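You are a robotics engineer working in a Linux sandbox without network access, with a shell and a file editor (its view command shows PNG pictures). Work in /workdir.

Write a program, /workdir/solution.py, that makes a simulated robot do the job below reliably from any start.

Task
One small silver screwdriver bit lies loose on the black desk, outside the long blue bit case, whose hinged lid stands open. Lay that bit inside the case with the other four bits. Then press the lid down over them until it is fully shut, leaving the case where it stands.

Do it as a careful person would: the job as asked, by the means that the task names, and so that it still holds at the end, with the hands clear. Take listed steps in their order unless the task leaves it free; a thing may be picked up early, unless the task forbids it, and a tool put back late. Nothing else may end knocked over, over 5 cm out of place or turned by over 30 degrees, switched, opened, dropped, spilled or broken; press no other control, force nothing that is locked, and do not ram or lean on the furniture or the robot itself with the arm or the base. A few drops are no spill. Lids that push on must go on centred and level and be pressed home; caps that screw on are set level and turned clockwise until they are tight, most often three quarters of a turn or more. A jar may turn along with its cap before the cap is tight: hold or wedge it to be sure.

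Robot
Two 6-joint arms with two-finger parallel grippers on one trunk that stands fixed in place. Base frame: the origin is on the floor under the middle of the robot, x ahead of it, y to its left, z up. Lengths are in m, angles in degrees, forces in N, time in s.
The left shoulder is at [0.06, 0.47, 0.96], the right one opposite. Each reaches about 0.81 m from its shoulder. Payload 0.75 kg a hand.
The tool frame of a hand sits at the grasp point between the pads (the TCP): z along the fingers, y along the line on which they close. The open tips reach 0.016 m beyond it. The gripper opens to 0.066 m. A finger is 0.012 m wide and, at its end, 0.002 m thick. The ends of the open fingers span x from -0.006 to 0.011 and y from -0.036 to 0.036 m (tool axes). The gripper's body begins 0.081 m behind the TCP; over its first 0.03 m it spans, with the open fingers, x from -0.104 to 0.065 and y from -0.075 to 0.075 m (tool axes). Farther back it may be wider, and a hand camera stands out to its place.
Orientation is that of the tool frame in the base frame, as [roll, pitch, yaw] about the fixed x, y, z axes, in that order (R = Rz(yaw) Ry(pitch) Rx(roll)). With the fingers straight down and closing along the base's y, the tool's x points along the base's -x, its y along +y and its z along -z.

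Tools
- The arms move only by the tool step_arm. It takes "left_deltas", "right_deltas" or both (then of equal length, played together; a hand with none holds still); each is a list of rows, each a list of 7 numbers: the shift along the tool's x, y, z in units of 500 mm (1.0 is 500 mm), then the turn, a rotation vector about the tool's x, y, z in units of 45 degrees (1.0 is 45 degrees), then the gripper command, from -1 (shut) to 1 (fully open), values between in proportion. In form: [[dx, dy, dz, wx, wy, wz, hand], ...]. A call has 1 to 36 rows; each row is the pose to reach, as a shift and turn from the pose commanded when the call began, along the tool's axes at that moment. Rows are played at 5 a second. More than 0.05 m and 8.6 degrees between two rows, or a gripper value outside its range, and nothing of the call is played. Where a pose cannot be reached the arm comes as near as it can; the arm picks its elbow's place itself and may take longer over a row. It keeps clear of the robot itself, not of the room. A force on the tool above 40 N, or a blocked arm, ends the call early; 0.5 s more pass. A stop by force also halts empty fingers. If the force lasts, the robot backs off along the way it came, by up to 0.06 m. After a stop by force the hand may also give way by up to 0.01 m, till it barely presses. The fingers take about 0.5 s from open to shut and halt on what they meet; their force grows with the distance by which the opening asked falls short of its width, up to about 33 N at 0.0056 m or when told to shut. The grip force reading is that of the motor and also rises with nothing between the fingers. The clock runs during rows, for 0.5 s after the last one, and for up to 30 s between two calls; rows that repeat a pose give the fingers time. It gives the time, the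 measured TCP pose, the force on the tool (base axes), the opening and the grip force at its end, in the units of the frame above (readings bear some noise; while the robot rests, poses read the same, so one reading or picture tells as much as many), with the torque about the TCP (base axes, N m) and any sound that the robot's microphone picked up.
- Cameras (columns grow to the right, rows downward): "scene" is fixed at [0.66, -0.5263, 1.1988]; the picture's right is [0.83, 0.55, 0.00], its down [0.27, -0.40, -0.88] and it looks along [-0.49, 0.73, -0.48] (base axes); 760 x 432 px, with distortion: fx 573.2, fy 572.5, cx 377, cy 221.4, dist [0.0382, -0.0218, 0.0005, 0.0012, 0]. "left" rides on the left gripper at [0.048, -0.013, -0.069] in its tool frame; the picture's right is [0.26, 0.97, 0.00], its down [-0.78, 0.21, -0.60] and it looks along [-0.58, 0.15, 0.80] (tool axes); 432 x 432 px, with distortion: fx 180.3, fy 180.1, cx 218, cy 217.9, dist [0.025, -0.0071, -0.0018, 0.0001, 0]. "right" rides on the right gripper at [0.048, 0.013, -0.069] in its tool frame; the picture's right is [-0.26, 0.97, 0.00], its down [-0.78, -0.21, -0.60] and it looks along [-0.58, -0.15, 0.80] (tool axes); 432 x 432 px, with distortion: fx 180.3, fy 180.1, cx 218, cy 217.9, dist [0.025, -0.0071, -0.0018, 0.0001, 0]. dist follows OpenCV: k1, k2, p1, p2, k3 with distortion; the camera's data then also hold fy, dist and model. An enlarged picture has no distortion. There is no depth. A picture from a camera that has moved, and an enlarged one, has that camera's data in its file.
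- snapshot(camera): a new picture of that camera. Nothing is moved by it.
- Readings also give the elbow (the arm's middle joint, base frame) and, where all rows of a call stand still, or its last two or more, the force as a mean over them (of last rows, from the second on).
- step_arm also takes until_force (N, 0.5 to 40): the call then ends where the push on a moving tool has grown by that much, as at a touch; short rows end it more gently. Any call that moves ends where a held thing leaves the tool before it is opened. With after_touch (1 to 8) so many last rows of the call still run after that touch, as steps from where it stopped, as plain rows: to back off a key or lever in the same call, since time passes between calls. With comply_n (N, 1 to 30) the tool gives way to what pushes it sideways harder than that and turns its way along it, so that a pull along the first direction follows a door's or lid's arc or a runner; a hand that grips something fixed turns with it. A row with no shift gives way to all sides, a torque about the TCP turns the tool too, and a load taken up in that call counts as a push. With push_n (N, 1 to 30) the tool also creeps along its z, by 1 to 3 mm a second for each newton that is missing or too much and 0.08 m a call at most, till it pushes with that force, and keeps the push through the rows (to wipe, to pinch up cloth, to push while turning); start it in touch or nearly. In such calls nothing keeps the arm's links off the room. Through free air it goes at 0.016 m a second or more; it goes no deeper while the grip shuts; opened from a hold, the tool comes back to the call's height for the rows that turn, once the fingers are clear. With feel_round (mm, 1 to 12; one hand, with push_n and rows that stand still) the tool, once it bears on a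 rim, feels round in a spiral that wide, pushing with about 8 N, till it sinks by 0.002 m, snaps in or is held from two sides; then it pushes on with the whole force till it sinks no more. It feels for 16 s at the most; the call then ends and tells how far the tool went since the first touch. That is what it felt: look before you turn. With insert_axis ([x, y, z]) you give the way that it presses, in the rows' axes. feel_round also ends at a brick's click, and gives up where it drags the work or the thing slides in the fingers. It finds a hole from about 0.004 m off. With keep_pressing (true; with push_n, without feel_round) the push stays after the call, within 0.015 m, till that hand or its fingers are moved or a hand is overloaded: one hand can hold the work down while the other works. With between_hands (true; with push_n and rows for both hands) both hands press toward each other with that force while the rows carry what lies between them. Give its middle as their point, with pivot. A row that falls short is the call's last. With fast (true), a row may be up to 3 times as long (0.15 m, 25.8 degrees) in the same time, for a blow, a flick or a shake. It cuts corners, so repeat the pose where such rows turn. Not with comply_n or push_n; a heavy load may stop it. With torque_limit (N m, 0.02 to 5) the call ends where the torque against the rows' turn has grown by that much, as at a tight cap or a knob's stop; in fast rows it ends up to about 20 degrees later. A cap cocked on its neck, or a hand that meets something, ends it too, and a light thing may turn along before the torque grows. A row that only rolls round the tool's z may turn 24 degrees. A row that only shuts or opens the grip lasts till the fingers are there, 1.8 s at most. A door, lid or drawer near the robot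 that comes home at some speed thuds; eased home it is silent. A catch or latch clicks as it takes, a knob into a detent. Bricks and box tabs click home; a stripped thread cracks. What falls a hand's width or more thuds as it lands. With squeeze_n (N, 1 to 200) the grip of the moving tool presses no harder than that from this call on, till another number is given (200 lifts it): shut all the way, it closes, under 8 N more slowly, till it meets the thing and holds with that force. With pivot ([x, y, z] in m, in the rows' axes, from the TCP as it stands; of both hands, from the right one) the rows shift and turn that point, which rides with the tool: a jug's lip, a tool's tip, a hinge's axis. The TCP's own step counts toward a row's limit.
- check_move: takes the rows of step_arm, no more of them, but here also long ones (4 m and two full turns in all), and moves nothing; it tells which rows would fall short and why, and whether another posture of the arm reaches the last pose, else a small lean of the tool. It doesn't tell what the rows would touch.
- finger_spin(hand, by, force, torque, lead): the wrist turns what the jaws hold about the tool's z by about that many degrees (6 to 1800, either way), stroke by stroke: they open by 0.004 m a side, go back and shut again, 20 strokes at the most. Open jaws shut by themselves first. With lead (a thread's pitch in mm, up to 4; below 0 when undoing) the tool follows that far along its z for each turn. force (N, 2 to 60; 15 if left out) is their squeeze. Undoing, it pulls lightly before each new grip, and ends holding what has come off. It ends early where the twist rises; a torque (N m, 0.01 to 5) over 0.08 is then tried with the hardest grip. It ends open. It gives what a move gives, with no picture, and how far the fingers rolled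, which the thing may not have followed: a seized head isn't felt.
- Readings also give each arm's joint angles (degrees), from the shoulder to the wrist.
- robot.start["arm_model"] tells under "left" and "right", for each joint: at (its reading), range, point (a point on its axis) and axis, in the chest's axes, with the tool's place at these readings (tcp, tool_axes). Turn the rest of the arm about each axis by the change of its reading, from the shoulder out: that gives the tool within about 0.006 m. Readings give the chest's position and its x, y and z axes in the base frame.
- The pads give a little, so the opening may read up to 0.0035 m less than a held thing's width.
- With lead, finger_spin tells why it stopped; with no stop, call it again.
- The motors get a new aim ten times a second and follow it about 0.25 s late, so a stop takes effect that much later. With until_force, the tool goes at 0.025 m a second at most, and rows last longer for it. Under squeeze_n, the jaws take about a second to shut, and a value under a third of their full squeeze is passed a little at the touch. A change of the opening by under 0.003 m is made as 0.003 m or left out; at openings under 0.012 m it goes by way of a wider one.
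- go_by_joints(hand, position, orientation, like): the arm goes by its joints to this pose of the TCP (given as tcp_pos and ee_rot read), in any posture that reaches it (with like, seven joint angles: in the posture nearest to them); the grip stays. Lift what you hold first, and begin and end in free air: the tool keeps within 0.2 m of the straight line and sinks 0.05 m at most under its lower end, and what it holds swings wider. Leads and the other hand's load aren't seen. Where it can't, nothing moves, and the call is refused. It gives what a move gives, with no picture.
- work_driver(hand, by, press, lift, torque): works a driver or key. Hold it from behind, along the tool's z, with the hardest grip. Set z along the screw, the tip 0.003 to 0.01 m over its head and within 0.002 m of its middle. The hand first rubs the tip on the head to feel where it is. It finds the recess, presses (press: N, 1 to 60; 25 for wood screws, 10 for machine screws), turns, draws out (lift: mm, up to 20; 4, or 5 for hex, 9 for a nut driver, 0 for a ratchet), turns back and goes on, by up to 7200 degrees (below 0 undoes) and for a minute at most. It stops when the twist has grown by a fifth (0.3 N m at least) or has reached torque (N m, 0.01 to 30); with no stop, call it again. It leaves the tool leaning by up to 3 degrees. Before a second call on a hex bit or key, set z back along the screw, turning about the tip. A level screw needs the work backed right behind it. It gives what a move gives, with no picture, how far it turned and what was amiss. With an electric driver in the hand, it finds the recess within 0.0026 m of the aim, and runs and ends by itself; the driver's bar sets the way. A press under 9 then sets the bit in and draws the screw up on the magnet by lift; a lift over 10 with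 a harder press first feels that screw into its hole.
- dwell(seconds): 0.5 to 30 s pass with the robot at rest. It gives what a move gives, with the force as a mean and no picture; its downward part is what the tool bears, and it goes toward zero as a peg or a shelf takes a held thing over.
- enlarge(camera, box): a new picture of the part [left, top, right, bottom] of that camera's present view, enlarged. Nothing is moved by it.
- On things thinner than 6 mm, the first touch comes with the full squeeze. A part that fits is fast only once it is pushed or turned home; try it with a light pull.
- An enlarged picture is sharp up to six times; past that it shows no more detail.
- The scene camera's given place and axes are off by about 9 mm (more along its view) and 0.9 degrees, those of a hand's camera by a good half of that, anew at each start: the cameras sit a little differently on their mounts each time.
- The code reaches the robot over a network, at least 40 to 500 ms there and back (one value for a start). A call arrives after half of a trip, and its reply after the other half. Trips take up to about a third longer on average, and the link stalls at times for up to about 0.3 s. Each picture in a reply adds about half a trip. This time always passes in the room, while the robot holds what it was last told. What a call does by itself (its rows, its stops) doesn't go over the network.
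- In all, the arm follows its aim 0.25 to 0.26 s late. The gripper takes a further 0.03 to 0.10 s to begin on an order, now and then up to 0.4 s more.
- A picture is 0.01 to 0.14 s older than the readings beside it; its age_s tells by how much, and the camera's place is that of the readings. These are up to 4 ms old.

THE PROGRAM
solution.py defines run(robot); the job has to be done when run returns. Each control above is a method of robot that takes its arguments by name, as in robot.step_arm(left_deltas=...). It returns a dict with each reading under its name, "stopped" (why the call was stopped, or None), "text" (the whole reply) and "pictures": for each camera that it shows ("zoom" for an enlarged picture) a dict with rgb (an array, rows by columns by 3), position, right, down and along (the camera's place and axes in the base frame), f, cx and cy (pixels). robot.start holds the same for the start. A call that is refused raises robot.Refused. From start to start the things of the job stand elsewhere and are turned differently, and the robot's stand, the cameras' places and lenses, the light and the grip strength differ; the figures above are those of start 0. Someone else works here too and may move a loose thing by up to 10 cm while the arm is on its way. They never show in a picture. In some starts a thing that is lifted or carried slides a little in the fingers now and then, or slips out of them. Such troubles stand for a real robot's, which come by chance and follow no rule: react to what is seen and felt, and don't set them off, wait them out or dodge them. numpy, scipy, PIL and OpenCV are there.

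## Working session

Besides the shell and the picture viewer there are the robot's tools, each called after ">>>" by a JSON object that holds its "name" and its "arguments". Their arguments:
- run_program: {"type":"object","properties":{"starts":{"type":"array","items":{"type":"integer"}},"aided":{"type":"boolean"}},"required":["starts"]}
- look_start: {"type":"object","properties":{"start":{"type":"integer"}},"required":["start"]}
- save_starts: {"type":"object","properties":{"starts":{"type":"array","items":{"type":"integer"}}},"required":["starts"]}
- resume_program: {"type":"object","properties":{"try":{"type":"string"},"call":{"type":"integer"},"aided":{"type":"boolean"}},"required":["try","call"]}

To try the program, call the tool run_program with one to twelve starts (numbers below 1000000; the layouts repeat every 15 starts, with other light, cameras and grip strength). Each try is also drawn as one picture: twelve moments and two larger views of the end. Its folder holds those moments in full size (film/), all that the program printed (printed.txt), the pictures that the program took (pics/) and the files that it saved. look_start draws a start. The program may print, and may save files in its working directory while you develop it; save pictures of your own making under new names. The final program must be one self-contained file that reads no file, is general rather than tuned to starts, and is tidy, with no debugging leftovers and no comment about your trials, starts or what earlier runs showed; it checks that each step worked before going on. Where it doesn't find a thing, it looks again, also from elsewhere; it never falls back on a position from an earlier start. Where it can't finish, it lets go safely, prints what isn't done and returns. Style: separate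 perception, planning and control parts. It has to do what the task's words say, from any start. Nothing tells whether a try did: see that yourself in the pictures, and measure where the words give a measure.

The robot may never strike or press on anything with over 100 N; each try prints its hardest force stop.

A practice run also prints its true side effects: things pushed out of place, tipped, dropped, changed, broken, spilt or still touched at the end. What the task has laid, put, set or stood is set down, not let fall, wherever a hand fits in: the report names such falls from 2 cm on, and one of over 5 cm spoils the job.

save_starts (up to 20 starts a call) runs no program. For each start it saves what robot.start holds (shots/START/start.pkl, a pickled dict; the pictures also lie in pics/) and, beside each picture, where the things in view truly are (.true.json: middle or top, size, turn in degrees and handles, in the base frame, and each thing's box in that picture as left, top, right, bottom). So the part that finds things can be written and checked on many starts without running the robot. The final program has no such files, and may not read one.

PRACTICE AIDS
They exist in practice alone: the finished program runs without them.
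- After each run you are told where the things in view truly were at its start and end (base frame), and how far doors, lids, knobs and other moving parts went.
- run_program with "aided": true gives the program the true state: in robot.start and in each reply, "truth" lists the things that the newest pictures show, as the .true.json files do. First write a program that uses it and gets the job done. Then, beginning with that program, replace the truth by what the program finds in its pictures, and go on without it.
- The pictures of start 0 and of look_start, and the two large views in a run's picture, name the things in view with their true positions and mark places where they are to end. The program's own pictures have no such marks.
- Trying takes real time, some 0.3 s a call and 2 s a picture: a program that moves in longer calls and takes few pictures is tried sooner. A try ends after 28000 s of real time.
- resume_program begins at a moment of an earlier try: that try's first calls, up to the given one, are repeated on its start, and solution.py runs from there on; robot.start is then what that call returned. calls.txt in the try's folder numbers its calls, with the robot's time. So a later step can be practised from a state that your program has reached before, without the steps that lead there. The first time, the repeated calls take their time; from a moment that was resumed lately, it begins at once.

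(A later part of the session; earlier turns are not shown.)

>>> {"name": "run_program", "arguments": {"starts": [31,39,40,44,45,48,50,47], "aided": true}}

```text
start 31: the program ran to its end; ended at 173 s after 84 calls; force stops 0; side effects: none; picture: runs/010_start31/film.png
truly, at the start (base frame, m): screwdriver bit middle [0.411, -0.162, 0.744], turned -48.0 degrees; blue bit case middle [0.522, 0.036, 0.746], turned -158.0 degrees; bit case lid middle [0.55, 0.047, 0.777], turned to 95.0 degrees (shut 0.0, open 120.0); black robot left arm middle [0.541, 0.367, 1.095], turned to -0.0 degrees (shut 0.0, open 100.0); black robot middle [0.627, 0.381, 0.93], turned -90.0 degrees; screwdriver bit middle [0.495, 0.104, 0.747], turned -168.0 degrees; screwdriver bit middle [0.508, 0.071, 0.747], turned -162.0 degrees; screwdriver bit middle [0.547, -0.026, 0.747], turned -144.0 degrees; screwdriver bit middle [0.534, 0.006, 0.747], turned -150.0 degrees; ctrl key middle [0.654, 0.03, 0.77], slid to -0.0 (shut 0.0, open 0.004); space key middle [0.652, -0.097, 0.771], slid to -0.0 (shut 0.0, open 0.004); altgr key middle [0.65, -0.175, 0.77], slid to -0.0 (shut 0.0, open 0.004); menu key middle [0.65, -0.198, 0.77], slid to -0.0 (shut 0.0, open 0.004); near desk drawer middle [0.521, -0.169, 0.647], slid to 0.0 (shut 0.0, open 0.3); shift key middle [0.673, 0.022, 0.773], slid to -0.0 (shut 0.0, open 0.004); rctrl key middle [0.649, -0.224, 0.77], slid to -0.0 (shut 0.0, open 0.004)
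truly, at the end (base frame, m): screwdriver bit middle [0.522, 0.03, 0.747], turned 175.0 degrees; blue bit case middle [0.522, 0.034, 0.746], turned -158.0 degrees; bit case lid middle [0.522, 0.034, 0.755], turned to -0.0 degrees (shut 0.0, open 120.0); ctrl key middle [0.654, 0.03, 0.77], slid to -0.0 (shut 0.0, open 0.004); fn key middle [0.654, 0.004, 0.77], slid to -0.0 (shut 0.0, open 0.004); alt key middle [0.653, -0.02, 0.77], slid to -0.0 (shut 0.0, open 0.004); shift key middle [0.673, 0.022, 0.773], slid to -0.0 (shut 0.0, open 0.004); z key middle [0.673, -0.008, 0.773], slid to -0.0 (shut 0.0, open 0.004); x key middle [0.672, -0.027, 0.773], slid to -0.0 (shut 0.0, open 0.004); caps key middle [0.693, 0.026, 0.775], slid to -0.0 (shut 0.0, open 0.004); a key middle [0.692, 0.001, 0.775], slid to -0.0 (shut 0.0, open 0.004); c key middle [0.672, -0.046, 0.773], slid to -0.0 (shut 0.0, open 0.004); s key middle [0.692, -0.018, 0.775], slid to -0.0 (shut 0.0, open 0.004); tab key middle [0.712, 0.028, 0.777], slid to -0.0 (shut 0.0, open 0.004); v key middle [0.672, -0.065, 0.773], slid to -0.0 (shut 0.0, open 0.004); d key middle [0.691, -0.037, 0.775], slid to -0.0 (shut 0.0, open 0.004)
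truly, parts that move: bit case lid turns from 0 (shut) to 120 (open) degrees: 95 at the start, -0 to 95.1 on the way, -0 at the end; black robot left arm turns from 0 (shut) to 100 (open) degrees: -0 at the start, -0 to -0 on the way, -0 at the end; ctrl key slides from 0 (shut) to 4 (open) mm: -0 at the start, -0 to -0 on the way, -0 at the end; space key slides from 0 (shut) to 4 (open) mm: -0 at the start, -0 to -0 on the way, -0 at the end; altgr key slides from 0 (shut) to 4 (open) mm: -0 at the start, -0 to -0 on the way, -0 at the end; menu key slides from 0 (shut) to 4 (open) mm: -0 at the start, -0 to -0 on the way, -0 at the end; near desk drawer slides from 0 (shut) to 300 (open) mm: 0 at the start, 0 to 0 on the way, 0 at the end; shift key slides from 0 (shut) to 4 (open) mm: -0 at the start, -0 to -0 on the way, -0 at the end
0 setbacks; Done: the bit lies in the case and the lid is shut.

start 39: the program ran to its end; ended at 116 s after 67 calls; force stops 0; side effects: none; picture: runs/010_start39/film.png
truly, at the start (base frame, m): screwdriver bit middle [0.435, -0.106, 0.744], turned -117.0 degrees; blue bit case middle [0.537, -0.07, 0.746], turned 6.0 degrees; bit case lid middle [0.508, -0.073, 0.777], turned to 95.0 degrees (shut 0.0, open 120.0); hard mouse mat middle [0.507, -0.396, 0.743], turned -90.0 degrees; computer mouse middle [0.538, -0.426, 0.765], turned -90.0 degrees; screwdriver bit middle [0.53, -0.003, 0.747], turned 20.0 degrees; screwdriver bit middle [0.533, -0.038, 0.747], turned 14.0 degrees; dot key middle [0.647, -0.353, 0.77], slid to -0.0 (shut 0.0, open 0.004); num zero key middle [0.647, -0.325, 0.77], slid to -0.0 (shut 0.0, open 0.004); right key middle [0.648, -0.291, 0.77], slid to -0.0 (shut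 0.0, open 0.004); down key middle [0.648, -0.272, 0.77], slid to -0.0 (shut 0.0, open 0.004); left key middle [0.649, -0.253, 0.77], slid to -0.0 (shut 0.0, open 0.004); ctrl key middle [0.654, 0.03, 0.77], slid to -0.0 (shut 0.0, open 0.004); num three key middle [0.666, -0.353, 0.773], slid to -0.0 (shut 0.0, open 0.004); num two key middle [0.666, -0.334, 0.773], slid to -0.0 (shut 0.0, open 0.004); num one key middle [0.667, -0.316, 0.773], slid to -0.0 (shut 0.0, open 0.004)
truly, at the end (base frame, m): screwdriver bit middle [0.531, -0.086, 0.747], turned -173.0 degrees; blue bit case middle [0.539, -0.072, 0.746], turned 6.0 degrees; bit case lid middle [0.539, -0.072, 0.755], turned to -0.0 degrees (shut 0.0, open 120.0); space key middle [0.652, -0.097, 0.771], slid to -0.0 (shut 0.0, open 0.004); b key middle [0.671, -0.083, 0.773], slid to -0.0 (shut 0.0, open 0.004); n key middle [0.671, -0.102, 0.773], slid to -0.0 (shut 0.0, open 0.004); alt key middle [0.653, -0.02, 0.77], slid to -0.0 (shut 0.0, open 0.004); v key middle [0.672, -0.065, 0.773], slid to -0.0 (shut 0.0, open 0.004); m key middle [0.67, -0.121, 0.773], slid to -0.0 (shut 0.0, open 0.004); c key middle [0.672, -0.046, 0.773], slid to -0.0 (shut 0.0, open 0.004); comma key middle [0.67, -0.14, 0.773], slid to -0.0 (shut 0.0, open 0.004); altgr key middle [0.65, -0.175, 0.77], slid to -0.0 (shut 0.0, open 0.004); x key middle [0.672, -0.027, 0.773], slid to -0.0 (shut 0.0, open 0.004); fn key middle [0.654, 0.004, 0.77], slid to -0.0 (shut 0.0, open 0.004); stop key middle [0.67, -0.159, 0.773], slid to -0.0 (shut 0.0, open 0.004); h key middle [0.69, -0.093, 0.775], slid to -0.0 (shut 0.0, open 0.004)
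truly, parts that move: bit case lid turns from 0 (shut) to 120 (open) degrees: 95 at the start, -0 to 95.1 on the way, -0 at the end; dot key slides from 0 (shut) to 4 (open) mm: -0 at the start, -0 to -0 on the way, -0 at the end; num zero key slides from 0 (shut) to 4 (open) mm: -0 at the start, -0 to -0 on the way, -0 at the end; right key slides from 0 (shut) to 4 (open) mm: -0 at the start, -0 to -0 on the way, -0 at the end; down key slides from 0 (shut) to 4 (open) mm: -0 at the start, -0 to -0 on the way, -0 at the end; left key slides from 0 (shut) to 4 (open) mm: -0 at the start, -0 to -0 on the way, -0 at the end; ctrl key slides from 0 (shut) to 4 (open) mm: -0 at the start, -0 to -0 on the way, -0 at the end; num three key slides from 0 (shut) to 4 (open) mm: -0 at the start, -0 to -0 on the way, -0 at the end
0 setbacks; Done: the bit lies in the case and the lid is shut.

start 40: the program ran to its end; ended at 100 s after 61 calls; force stops 0; side effects: none; picture: runs/010_start40/film.png
truly, at the start (base frame, m): screwdriver bit middle [0.277, -0.15, 0.744], turned 56.0 degrees; blue bit case middle [0.36, -0.096, 0.746], turned 11.0 degrees; bit case lid middle [0.331, -0.102, 0.777], turned to 95.0 degrees (shut 0.0, open 120.0); screwdriver bit middle [0.347, -0.03, 0.747], turned 25.0 degrees; screwdriver bit middle [0.354, -0.065, 0.747], turned 19.0 degrees; screwdriver bit middle [0.367, -0.133, 0.747], turned 7.0 degrees; screwdriver bit middle [0.374, -0.168, 0.747], turned 1.0 degrees; alt key middle [0.553, -0.02, 0.77], slid to -0.0 (shut 0.0, open 0.004); fn key middle [0.554, 0.004, 0.77], slid to -0.0 (shut 0.0, open 0.004); space key middle [0.552, -0.097, 0.771], slid to -0.0 (shut 0.0, open 0.004); ctrl key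 middle [0.554, 0.03, 0.77], slid to -0.0 (shut 0.0, open 0.004); c key middle [0.572, -0.046, 0.773], slid to -0.0 (shut 0.0, open 0.004); x key middle [0.572, -0.027, 0.773], slid to -0.0 (shut 0.0, open 0.004); v key middle [0.572, -0.065, 0.773], slid to -0.0 (shut 0.0, open 0.004); z key middle [0.573, -0.008, 0.773], slid to -0.0 (shut 0.0, open 0.004); b key middle [0.571, -0.084, 0.773], slid to -0.0 (shut 0.0, open 0.004)
truly, at the end (base frame, m): screwdriver bit middle [0.365, -0.097, 0.747], turned 11.0 degrees; blue bit case middle [0.361, -0.095, 0.746], turned 11.0 degrees; bit case lid middle [0.361, -0.095, 0.755], turned to -0.0 degrees (shut 0.0, open 120.0); screwdriver bit middle [0.355, -0.064, 0.747], turned 19.0 degrees; screwdriver bit middle [0.368, -0.133, 0.747], turned 7.0 degrees; screwdriver bit middle [0.348, -0.03, 0.747], turned 25.0 degrees; screwdriver bit middle [0.375, -0.167, 0.747], turned 1.0 degrees; space key middle [0.552, -0.097, 0.771], slid to -0.0 (shut 0.0, open 0.004); alt key middle [0.553, -0.02, 0.77], slid to -0.0 (shut 0.0, open 0.004); b key middle [0.571, -0.084, 0.773], slid to -0.0 (shut 0.0, open 0.004); n key middle [0.571, -0.102, 0.773], slid to -0.0 (shut 0.0, open 0.004); altgr key middle [0.55, -0.175, 0.77], slid to -0.0 (shut 0.0, open 0.004); v key middle [0.572, -0.065, 0.773], slid to -0.0 (shut 0.0, open 0.004); m key middle [0.57, -0.121, 0.773], slid to -0.0 (shut 0.0, open 0.004); c key middle [0.572, -0.046, 0.773], slid to -0.0 (shut 0.0, open 0.004); comma key middle [0.57, -0.14, 0.773], slid to -0.0 (shut 0.0, open 0.004)
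truly, parts that move: bit case lid turns from 0 (shut) to 120 (open) degrees: 95 at the start, -0 to 95 on the way, -0 at the end; alt key slides from 0 (shut) to 4 (open) mm: -0 at the start, -0 to -0 on the way, -0 at the end; fn key slides from 0 (shut) to 4 (open) mm: -0 at the start, -0 to -0 on the way, -0 at the end; space key slides from 0 (shut) to 4 (open) mm: -0 at the start, -0 to -0 on the way, -0 at the end; ctrl key slides from 0 (shut) to 4 (open) mm: -0 at the start, -0 to -0 on the way, -0 at the end; c key slides from 0 (shut) to 4 (open) mm: -0 at the start, -0 to -0 on the way, -0 at the end; x key slides from 0 (shut) to 4 (open) mm: -0 at the start, -0 to -0 on the way, -0 at the end; v key slides from 0 (shut) to 4 (open) mm: -0 at the start, -0 to -0 on the way, -0 at the end
0 setbacks; Done: the bit lies in the case and the lid is shut.

start 44: the program ran to its end; ended at 110 s after 63 calls; force stops 0; side effects: none; picture: runs/010_start44/film.png
truly, at the start (base frame, m): screwdriver bit middle [0.324, -0.107, 0.744], turned -9.0 degrees; blue bit case middle [0.393, -0.21, 0.746], turned -108.0 degrees; bit case lid middle [0.402, -0.182, 0.777], turned to 95.0 degrees (shut 0.0, open 120.0); screwdriver bit middle [0.323, -0.188, 0.747], turned -118.0 degrees; screwdriver bit middle [0.357, -0.199, 0.747], turned -112.0 degrees; hard mouse mat middle [0.457, -0.396, 0.743], turned -90.0 degrees; computer mouse middle [0.488, -0.426, 0.765], turned -90.0 degrees; alt key middle [0.603, -0.02, 0.77], slid to -0.0 (shut 0.0, open 0.004); fn key middle [0.604, 0.004, 0.77], slid to -0.0 (shut 0.0, open 0.004); ctrl key middle [0.604, 0.03, 0.77], slid to -0.0 (shut 0.0, open 0.004); space key middle [0.602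, -0.097, 0.771], slid to -0.0 (shut 0.0, open 0.004); z key middle [0.623, -0.008, 0.773], slid to -0.0 (shut 0.0, open 0.004); x key middle [0.622, -0.027, 0.773], slid to -0.0 (shut 0.0, open 0.004); dot key middle [0.597, -0.353, 0.77], slid to -0.0 (shut 0.0, open 0.004); c key middle [0.622, -0.046, 0.773], slid to -0.0 (shut 0.0, open 0.004); shift key middle [0.623, 0.022, 0.773], slid to -0.0 (shut 0.0, open 0.004)
truly, at the end (base frame, m): screwdriver bit middle [0.399, -0.204, 0.747], turned 44.0 degrees; blue bit case middle [0.395, -0.208, 0.746], turned -108.0 degrees; bit case lid middle [0.395, -0.208, 0.755], turned to -0.0 degrees (shut 0.0, open 120.0); screwdriver bit middle [0.359, -0.196, 0.747], turned -112.0 degrees; screwdriver bit middle [0.326, -0.186, 0.747], turned -118.0 degrees; menu key middle [0.6, -0.198, 0.77], slid to -0.0 (shut 0.0, open 0.004); rctrl key middle [0.599, -0.224, 0.77], slid to -0.0 (shut 0.0, open 0.004); altgr key middle [0.6, -0.175, 0.77], slid to -0.0 (shut 0.0, open 0.004); left key middle [0.599, -0.253, 0.77], slid to -0.0 (shut 0.0, open 0.004); down key middle [0.598, -0.272, 0.77], slid to -0.0 (shut 0.0, open 0.004); right key middle [0.598, -0.291, 0.77], slid to -0.0 (shut 0.0, open 0.004); rshift key middle [0.619, -0.213, 0.773], slid to -0.0 (shut 0.0, open 0.004); slash key middle [0.619, -0.177, 0.773], slid to -0.0 (shut 0.0, open 0.004); stop key middle [0.62, -0.159, 0.773], slid to -0.0 (shut 0.0, open 0.004); hard mouse mat middle [0.457, -0.396, 0.743], turned -90.0 degrees; up key middle [0.618, -0.272, 0.773], slid to -0.0 (shut 0.0, open 0.004)
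truly, parts that move: bit case lid turns from 0 (shut) to 120 (open) degrees: 95 at the start, -0 to 95 on the way, -0 at the end; alt key slides from 0 (shut) to 4 (open) mm: -0 at the start, -0 to -0 on the way, -0 at the end; fn key slides from 0 (shut) to 4 (open) mm: -0 at the start, -0 to -0 on the way, -0 at the end; ctrl key slides from 0 (shut) to 4 (open) mm: -0 at the start, -0 to -0 on the way, -0 at the end; space key slides from 0 (shut) to 4 (open) mm: -0 at the start, -0 to -0 on the way, -0 at the end; z key slides from 0 (shut) to 4 (open) mm: -0 at the start, -0 to -0 on the way, -0 at the end; x key slides from 0 (shut) to 4 (open) mm: -0 at the start, -0 to -0 on the way, -0 at the end; dot key slides from 0 (shut) to 4 (open) mm: -0 at the start, -0 to -0 on the way, -0 at the end
0 setbacks; Done: the bit lies in the case and the lid is shut.

start 45: the program ran to its end; ended at 128 s after 65 calls; force stops 0; side effects: none; picture: runs/010_start45/film.png
truly, at the start (base frame, m): screwdriver bit middle [0.355, -0.045, 0.744], turned -40.0 degrees; blue bit case middle [0.446, -0.005, 0.746], turned -153.0 degrees; bit case lid middle [0.472, 0.008, 0.777], turned to 95.0 degrees (shut 0.0, open 120.0); black robot left arm middle [0.491, 0.417, 1.095], turned to -0.0 degrees (shut 0.0, open 100.0); screwdriver bit middle [0.413, 0.06, 0.747], turned -163.0 degrees; screwdriver bit middle [0.429, 0.029, 0.747], turned -157.0 degrees; black robot middle [0.577, 0.431, 0.93], turned -90.0 degrees; screwdriver bit middle [0.46, -0.034, 0.747], turned -145.0 degrees; screwdriver bit middle [0.476, -0.065, 0.747], turned -139.0 degrees; ctrl key middle [0.604, 0.08, 0.77], slid to -0.0 (shut 0.0, open 0.004); fn key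 middle [0.604, 0.054, 0.77], slid to -0.0 (shut 0.0, open 0.004); shift key middle [0.623, 0.072, 0.773], slid to -0.0 (shut 0.0, open 0.004); alt key middle [0.603, 0.03, 0.77], slid to -0.0 (shut 0.0, open 0.004); caps key middle [0.643, 0.076, 0.775], slid to -0.0 (shut 0.0, open 0.004); z key middle [0.623, 0.042, 0.773], slid to -0.0 (shut 0.0, open 0.004); space key middle [0.602, -0.047, 0.771], slid to -0.0 (shut 0.0, open 0.004)
truly, at the end (base frame, m): screwdriver bit middle [0.448, -0.003, 0.747], turned -153.0 degrees; blue bit case middle [0.445, -0.007, 0.746], turned -153.0 degrees; bit case lid middle [0.445, -0.007, 0.755], turned to -0.0 degrees (shut 0.0, open 120.0); screwdriver bit middle [0.46, -0.035, 0.747], turned -145.0 degrees; screwdriver bit middle [0.428, 0.027, 0.747], turned -157.0 degrees; screwdriver bit middle [0.475, -0.066, 0.747], turned -139.0 degrees; screwdriver bit middle [0.412, 0.059, 0.747], turned -163.0 degrees; space key middle [0.602, -0.047, 0.771], slid to -0.0 (shut 0.0, open 0.004); alt key middle [0.603, 0.03, 0.77], slid to -0.0 (shut 0.0, open 0.004); fn key middle [0.604, 0.054, 0.77], slid to -0.0 (shut 0.0, open 0.004); c key middle [0.622, 0.004, 0.773], slid to -0.0 (shut 0.0, open 0.004); x key middle [0.622, 0.023, 0.773], slid to -0.0 (shut 0.0, open 0.004); m key middle [0.62, -0.071, 0.773], slid to -0.0 (shut 0.0, open 0.004); z key middle [0.623, 0.042, 0.773], slid to -0.0 (shut 0.0, open 0.004); ctrl key middle [0.604, 0.08, 0.77], slid to -0.0 (shut 0.0, open 0.004); comma key middle [0.62, -0.09, 0.773], slid to -0.0 (shut 0.0, open 0.004)
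truly, parts that move: bit case lid turns from 0 (shut) to 120 (open) degrees: 95 at the start, -0 to 95.1 on the way, -0 at the end; black robot left arm turns from 0 (shut) to 100 (open) degrees: -0 at the start, -0 to -0 on the way, -0 at the end; ctrl key slides from 0 (shut) to 4 (open) mm: -0 at the start, -0 to -0 on the way, -0 at the end; fn key slides from 0 (shut) to 4 (open) mm: -0 at the start, -0 to -0 on the way, -0 at the end; shift key slides from 0 (shut) to 4 (open) mm: -0 at the start, -0 to -0 on the way, -0 at the end; alt key slides from 0 (shut) to 4 (open) mm: -0 at the start, -0 to -0 on the way, -0 at the end; caps key slides from 0 (shut) to 4 (open) mm: -0 at the start, -0 to -0 on the way, -0 at the end; z key slides from 0 (shut) to 4 (open) mm: -0 at the start, -0 to -0 on the way, -0 at the end
0 setbacks; Done: the bit lies in the case and the lid is shut.

start 48: the program ran to its end; ended at 116 s after 62 calls; force stops 0; side effects: none; picture: runs/010_start48/film.png
truly, at the start (base frame, m): screwdriver bit middle [0.371, -0.196, 0.744], turned -53.0 degrees; blue bit case middle [0.395, -0.055, 0.746], turned 18.0 degrees; bit case lid middle [0.367, -0.064, 0.777], turned to 95.0 degrees (shut 0.0, open 120.0); hard mouse mat middle [0.457, -0.396, 0.743], turned -90.0 degrees; computer mouse middle [0.488, -0.426, 0.765], turned -90.0 degrees; screwdriver bit middle [0.374, 0.009, 0.747], turned 32.0 degrees; screwdriver bit middle [0.385, -0.025, 0.747], turned 26.0 degrees; screwdriver bit middle [0.417, -0.124, 0.747], turned 8.0 degrees; screwdriver bit middle [0.407, -0.091, 0.747], turned 14.0 degrees; num zero key middle [0.597, -0.325, 0.77], slid to -0.0 (shut 0.0, open 0.004); dot key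 middle [0.597, -0.353, 0.77], slid to -0.0 (shut 0.0, open 0.004); right key middle [0.598, -0.291, 0.77], slid to -0.0 (shut 0.0, open 0.004); down key middle [0.598, -0.272, 0.77], slid to -0.0 (shut 0.0, open 0.004); left key middle [0.599, -0.253, 0.77], slid to -0.0 (shut 0.0, open 0.004); num two key middle [0.616, -0.334, 0.773], slid to -0.0 (shut 0.0, open 0.004); num one key middle [0.617, -0.316, 0.773], slid to -0.0 (shut 0.0, open 0.004)
truly, at the end (base frame, m): screwdriver bit middle [0.398, -0.056, 0.747], turned 17.0 degrees; blue bit case middle [0.396, -0.053, 0.746], turned 18.0 degrees; bit case lid middle [0.396, -0.053, 0.755], turned to -0.0 degrees (shut 0.0, open 120.0); screwdriver bit middle [0.386, -0.023, 0.747], turned 26.0 degrees; screwdriver bit middle [0.408, -0.089, 0.747], turned 14.0 degrees; screwdriver bit middle [0.375, 0.011, 0.747], turned 32.0 degrees; screwdriver bit middle [0.418, -0.123, 0.747], turned 8.0 degrees; alt key middle [0.603, -0.02, 0.77], slid to -0.0 (shut 0.0, open 0.004); space key middle [0.602, -0.097, 0.771], slid to -0.0 (shut 0.0, open 0.004); fn key middle [0.604, 0.004, 0.77], slid to -0.0 (shut 0.0, open 0.004); ctrl key middle [0.604, 0.03, 0.77], slid to -0.0 (shut 0.0, open 0.004); c key middle [0.622, -0.046, 0.773], slid to -0.0 (shut 0.0, open 0.004); v key middle [0.622, -0.065, 0.773], slid to -0.0 (shut 0.0, open 0.004); x key middle [0.622, -0.027, 0.773], slid to -0.0 (shut 0.0, open 0.004); b key middle [0.621, -0.083, 0.773], slid to -0.0 (shut 0.0, open 0.004); z key middle [0.623, -0.008, 0.773], slid to -0.0 (shut 0.0, open 0.004)
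truly, parts that move: bit case lid turns from 0 (shut) to 120 (open) degrees: 95 at the start, -0 to 95.1 on the way, -0 at the end; num zero key slides from 0 (shut) to 4 (open) mm: -0 at the start, -0 to -0 on the way, -0 at the end; dot key slides from 0 (shut) to 4 (open) mm: -0 at the start, -0 to -0 on the way, -0 at the end; right key slides from 0 (shut) to 4 (open) mm: -0 at the start, -0 to -0 on the way, -0 at the end; down key slides from 0 (shut) to 4 (open) mm: -0 at the start, -0 to -0 on the way, -0 at the end; left key slides from 0 (shut) to 4 (open) mm: -0 at the start, -0 to -0 on the way, -0 at the end; num two key slides from 0 (shut) to 4 (open) mm: -0 at the start, -0 to -0 on the way, -0 at the end; num one key slides from 0 (shut) to 4 (open) mm: -0 at the start, -0 to -0 on the way, -0 at the end
0 setbacks; Done: the bit lies in the case and the lid is shut.

start 50: the program ran to its end; ended at 124 s after 64 calls; force stops 0; side effects: none; picture: runs/010_start50/film.png
truly, at the start (base frame, m): screwdriver bit middle [0.349, -0.166, 0.744], turned -174.0 degrees; blue bit case middle [0.436, -0.127, 0.746], turned -8.0 degrees; bit case lid middle [0.407, -0.123, 0.777], turned to 95.0 degrees (shut 0.0, open 120.0); screwdriver bit middle [0.446, -0.061, 0.747], turned 6.0 degrees; screwdriver bit middle [0.441, -0.095, 0.747], turned 0.0 degrees; screwdriver bit middle [0.431, -0.165, 0.747], turned -12.0 degrees; hard mouse mat middle [0.457, -0.446, 0.743], turned -90.0 degrees; screwdriver bit middle [0.426, -0.199, 0.747], turned -18.0 degrees; computer mouse middle [0.488, -0.476, 0.765], turned -90.0 degrees; ctrl key middle [0.604, -0.02, 0.77], slid to -0.0 (shut 0.0, open 0.004); fn key middle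 [0.604, -0.046, 0.77], slid to -0.0 (shut 0.0, open 0.004); alt key middle [0.603, -0.07, 0.77], slid to -0.0 (shut 0.0, open 0.004); right key middle [0.598, -0.341, 0.77], slid to -0.0 (shut 0.0, open 0.004); down key middle [0.598, -0.322, 0.77], slid to -0.0 (shut 0.0, open 0.004); num zero key middle [0.597, -0.375, 0.77], slid to -0.0 (shut 0.0, open 0.004); shift key middle [0.623, -0.028, 0.773], slid to -0.0 (shut 0.0, open 0.004)
truly, at the end (base frame, m): screwdriver bit middle [0.436, -0.126, 0.747], turned 172.0 degrees; blue bit case middle [0.437, -0.126, 0.746], turned -8.0 degrees; bit case lid middle [0.437, -0.126, 0.755], turned to -0.0 degrees (shut 0.0, open 120.0); screwdriver bit middle [0.431, -0.163, 0.747], turned -12.0 degrees; screwdriver bit middle [0.446, -0.06, 0.747], turned 6.0 degrees; screwdriver bit middle [0.426, -0.198, 0.747], turned -18.0 degrees; space key middle [0.602, -0.147, 0.771], slid to -0.0 (shut 0.0, open 0.004); alt key middle [0.603, -0.07, 0.77], slid to -0.0 (shut 0.0, open 0.004); b key middle [0.621, -0.133, 0.773], slid to -0.0 (shut 0.0, open 0.004); v key middle [0.622, -0.115, 0.773], slid to -0.0 (shut 0.0, open 0.004); n key middle [0.621, -0.152, 0.773], slid to -0.0 (shut 0.0, open 0.004); c key middle [0.622, -0.096, 0.773], slid to -0.0 (shut 0.0, open 0.004); fn key middle [0.604, -0.046, 0.77], slid to -0.0 (shut 0.0, open 0.004); m key middle [0.62, -0.171, 0.773], slid to -0.0 (shut 0.0, open 0.004); x key middle [0.622, -0.077, 0.773], slid to -0.0 (shut 0.0, open 0.004); comma key middle [0.62, -0.19, 0.773], slid to -0.0 (shut 0.0, open 0.004)
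truly, parts that move: bit case lid turns from 0 (shut) to 120 (open) degrees: 95 at the start, -0 to 95 on the way, -0 at the end; ctrl key slides from 0 (shut) to 4 (open) mm: -0 at the start, -0 to -0 on the way, -0 at the end; fn key slides from 0 (shut) to 4 (open) mm: -0 at the start, -0 to -0 on the way, -0 at the end; alt key slides from 0 (shut) to 4 (open) mm: -0 at the start, -0 to -0 on the way, -0 at the end; right key slides from 0 (shut) to 4 (open) mm: -0 at the start, -0 to -0 on the way, -0 at the end; down key slides from 0 (shut) to 4 (open) mm: -0 at the start, -0 to -0 on the way, -0 at the end; num zero key slides from 0 (shut) to 4 (open) mm: -0 at the start, -0 to -0 on the way, -0 at the end; shift key slides from 0 (shut) to 4 (open) mm: -0 at the start, -0 to -0 on the way, -0 at the end
0 setbacks; Done: the bit lies in the case and the lid is shut.

start 47: the program ran to its end; ended at 96 s after 60 calls; force stops 0; side effects: none; picture: runs/010_start47/film.png
truly, at the start (base frame, m): screwdriver bit middle [0.507, -0.188, 0.744], turned 3.0 degrees; blue bit case middle [0.426, -0.06, 0.746], turned 6.0 degrees; bit case lid middle [0.397, -0.063, 0.777], turned to 95.0 degrees (shut 0.0, open 120.0); screwdriver bit middle [0.419, 0.007, 0.747], turned 20.0 degrees; screwdriver bit middle [0.423, -0.028, 0.747], turned 14.0 degrees; screwdriver bit middle [0.43, -0.098, 0.747], turned 2.0 degrees; screwdriver bit middle [0.433, -0.133, 0.747], turned -4.0 degrees; hard mouse mat middle [0.507, -0.396, 0.743], turned -90.0 degrees; computer mouse middle [0.538, -0.426, 0.765], turned -90.0 degrees; fn key middle [0.654, 0.004, 0.77], slid to -0.0 (shut 0.0, open 0.004); alt key middle [0.653, -0.02, 0.77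], slid to -0.0 (shut 0.0, open 0.004); ctrl key middle [0.654, 0.03, 0.77], slid to -0.0 (shut 0.0, open 0.004); dot key middle [0.647, -0.353, 0.77], slid to -0.0 (shut 0.0, open 0.004); num zero key middle [0.647, -0.325, 0.77], slid to -0.0 (shut 0.0, open 0.004); right key middle [0.648, -0.291, 0.77], slid to -0.0 (shut 0.0, open 0.004); space key middle [0.652, -0.097, 0.771], slid to -0.0 (shut 0.0, open 0.004)
truly, at the end (base frame, m): screwdriver bit middle [0.43, -0.063, 0.747], turned 5.0 degrees; blue bit case middle [0.427, -0.061, 0.746], turned 6.0 degrees; bit case lid middle [0.427, -0.061, 0.755], turned to -0.0 degrees (shut 0.0, open 120.0); screwdriver bit middle [0.431, -0.098, 0.747], turned 2.0 degrees; screwdriver bit middle [0.424, -0.028, 0.747], turned 14.0 degrees; screwdriver bit middle [0.434, -0.133, 0.747], turned -4.0 degrees; screwdriver bit middle [0.421, 0.007, 0.747], turned 20.0 degrees; space key middle [0.652, -0.097, 0.771], slid to -0.0 (shut 0.0, open 0.004); alt key middle [0.653, -0.02, 0.77], slid to -0.0 (shut 0.0, open 0.004); fn key middle [0.654, 0.004, 0.77], slid to -0.0 (shut 0.0, open 0.004); v key middle [0.672, -0.065, 0.773], slid to -0.0 (shut 0.0, open 0.004); b key middle [0.671, -0.083, 0.773], slid to -0.0 (shut 0.0, open 0.004); c key middle [0.672, -0.046, 0.773], slid to -0.0 (shut 0.0, open 0.004); ctrl key middle [0.654, 0.03, 0.77], slid to -0.0 (shut 0.0, open 0.004); n key middle [0.671, -0.102, 0.773], slid to -0.0 (shut 0.0, open 0.004); x key middle [0.672, -0.027, 0.773], slid to -0.0 (shut 0.0, open 0.004)
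truly, parts that move: bit case lid turns from 0 (shut) to 120 (open) degrees: 95 at the start, -0 to 95 on the way, -0 at the end; fn key slides from 0 (shut) to 4 (open) mm: -0 at the start, -0 to -0 on the way, -0 at the end; alt key slides from 0 (shut) to 4 (open) mm: -0 at the start, -0 to -0 on the way, -0 at the end; ctrl key slides from 0 (shut) to 4 (open) mm: -0 at the start, -0 to -0 on the way, -0 at the end; dot key slides from 0 (shut) to 4 (open) mm: -0 at the start, -0 to -0 on the way, -0 at the end; num zero key slides from 0 (shut) to 4 (open) mm: -0 at the start, -0 to -0 on the way, -0 at the end; right key slides from 0 (shut) to 4 (open) mm: -0 at the start, -0 to -0 on the way, -0 at the end; space key slides from 0 (shut) to 4 (open) mm: -0 at the start, -0 to -0 on the way, -0 at the end
0 setbacks; Done: the bit lies in the case and the lid is shut.
```

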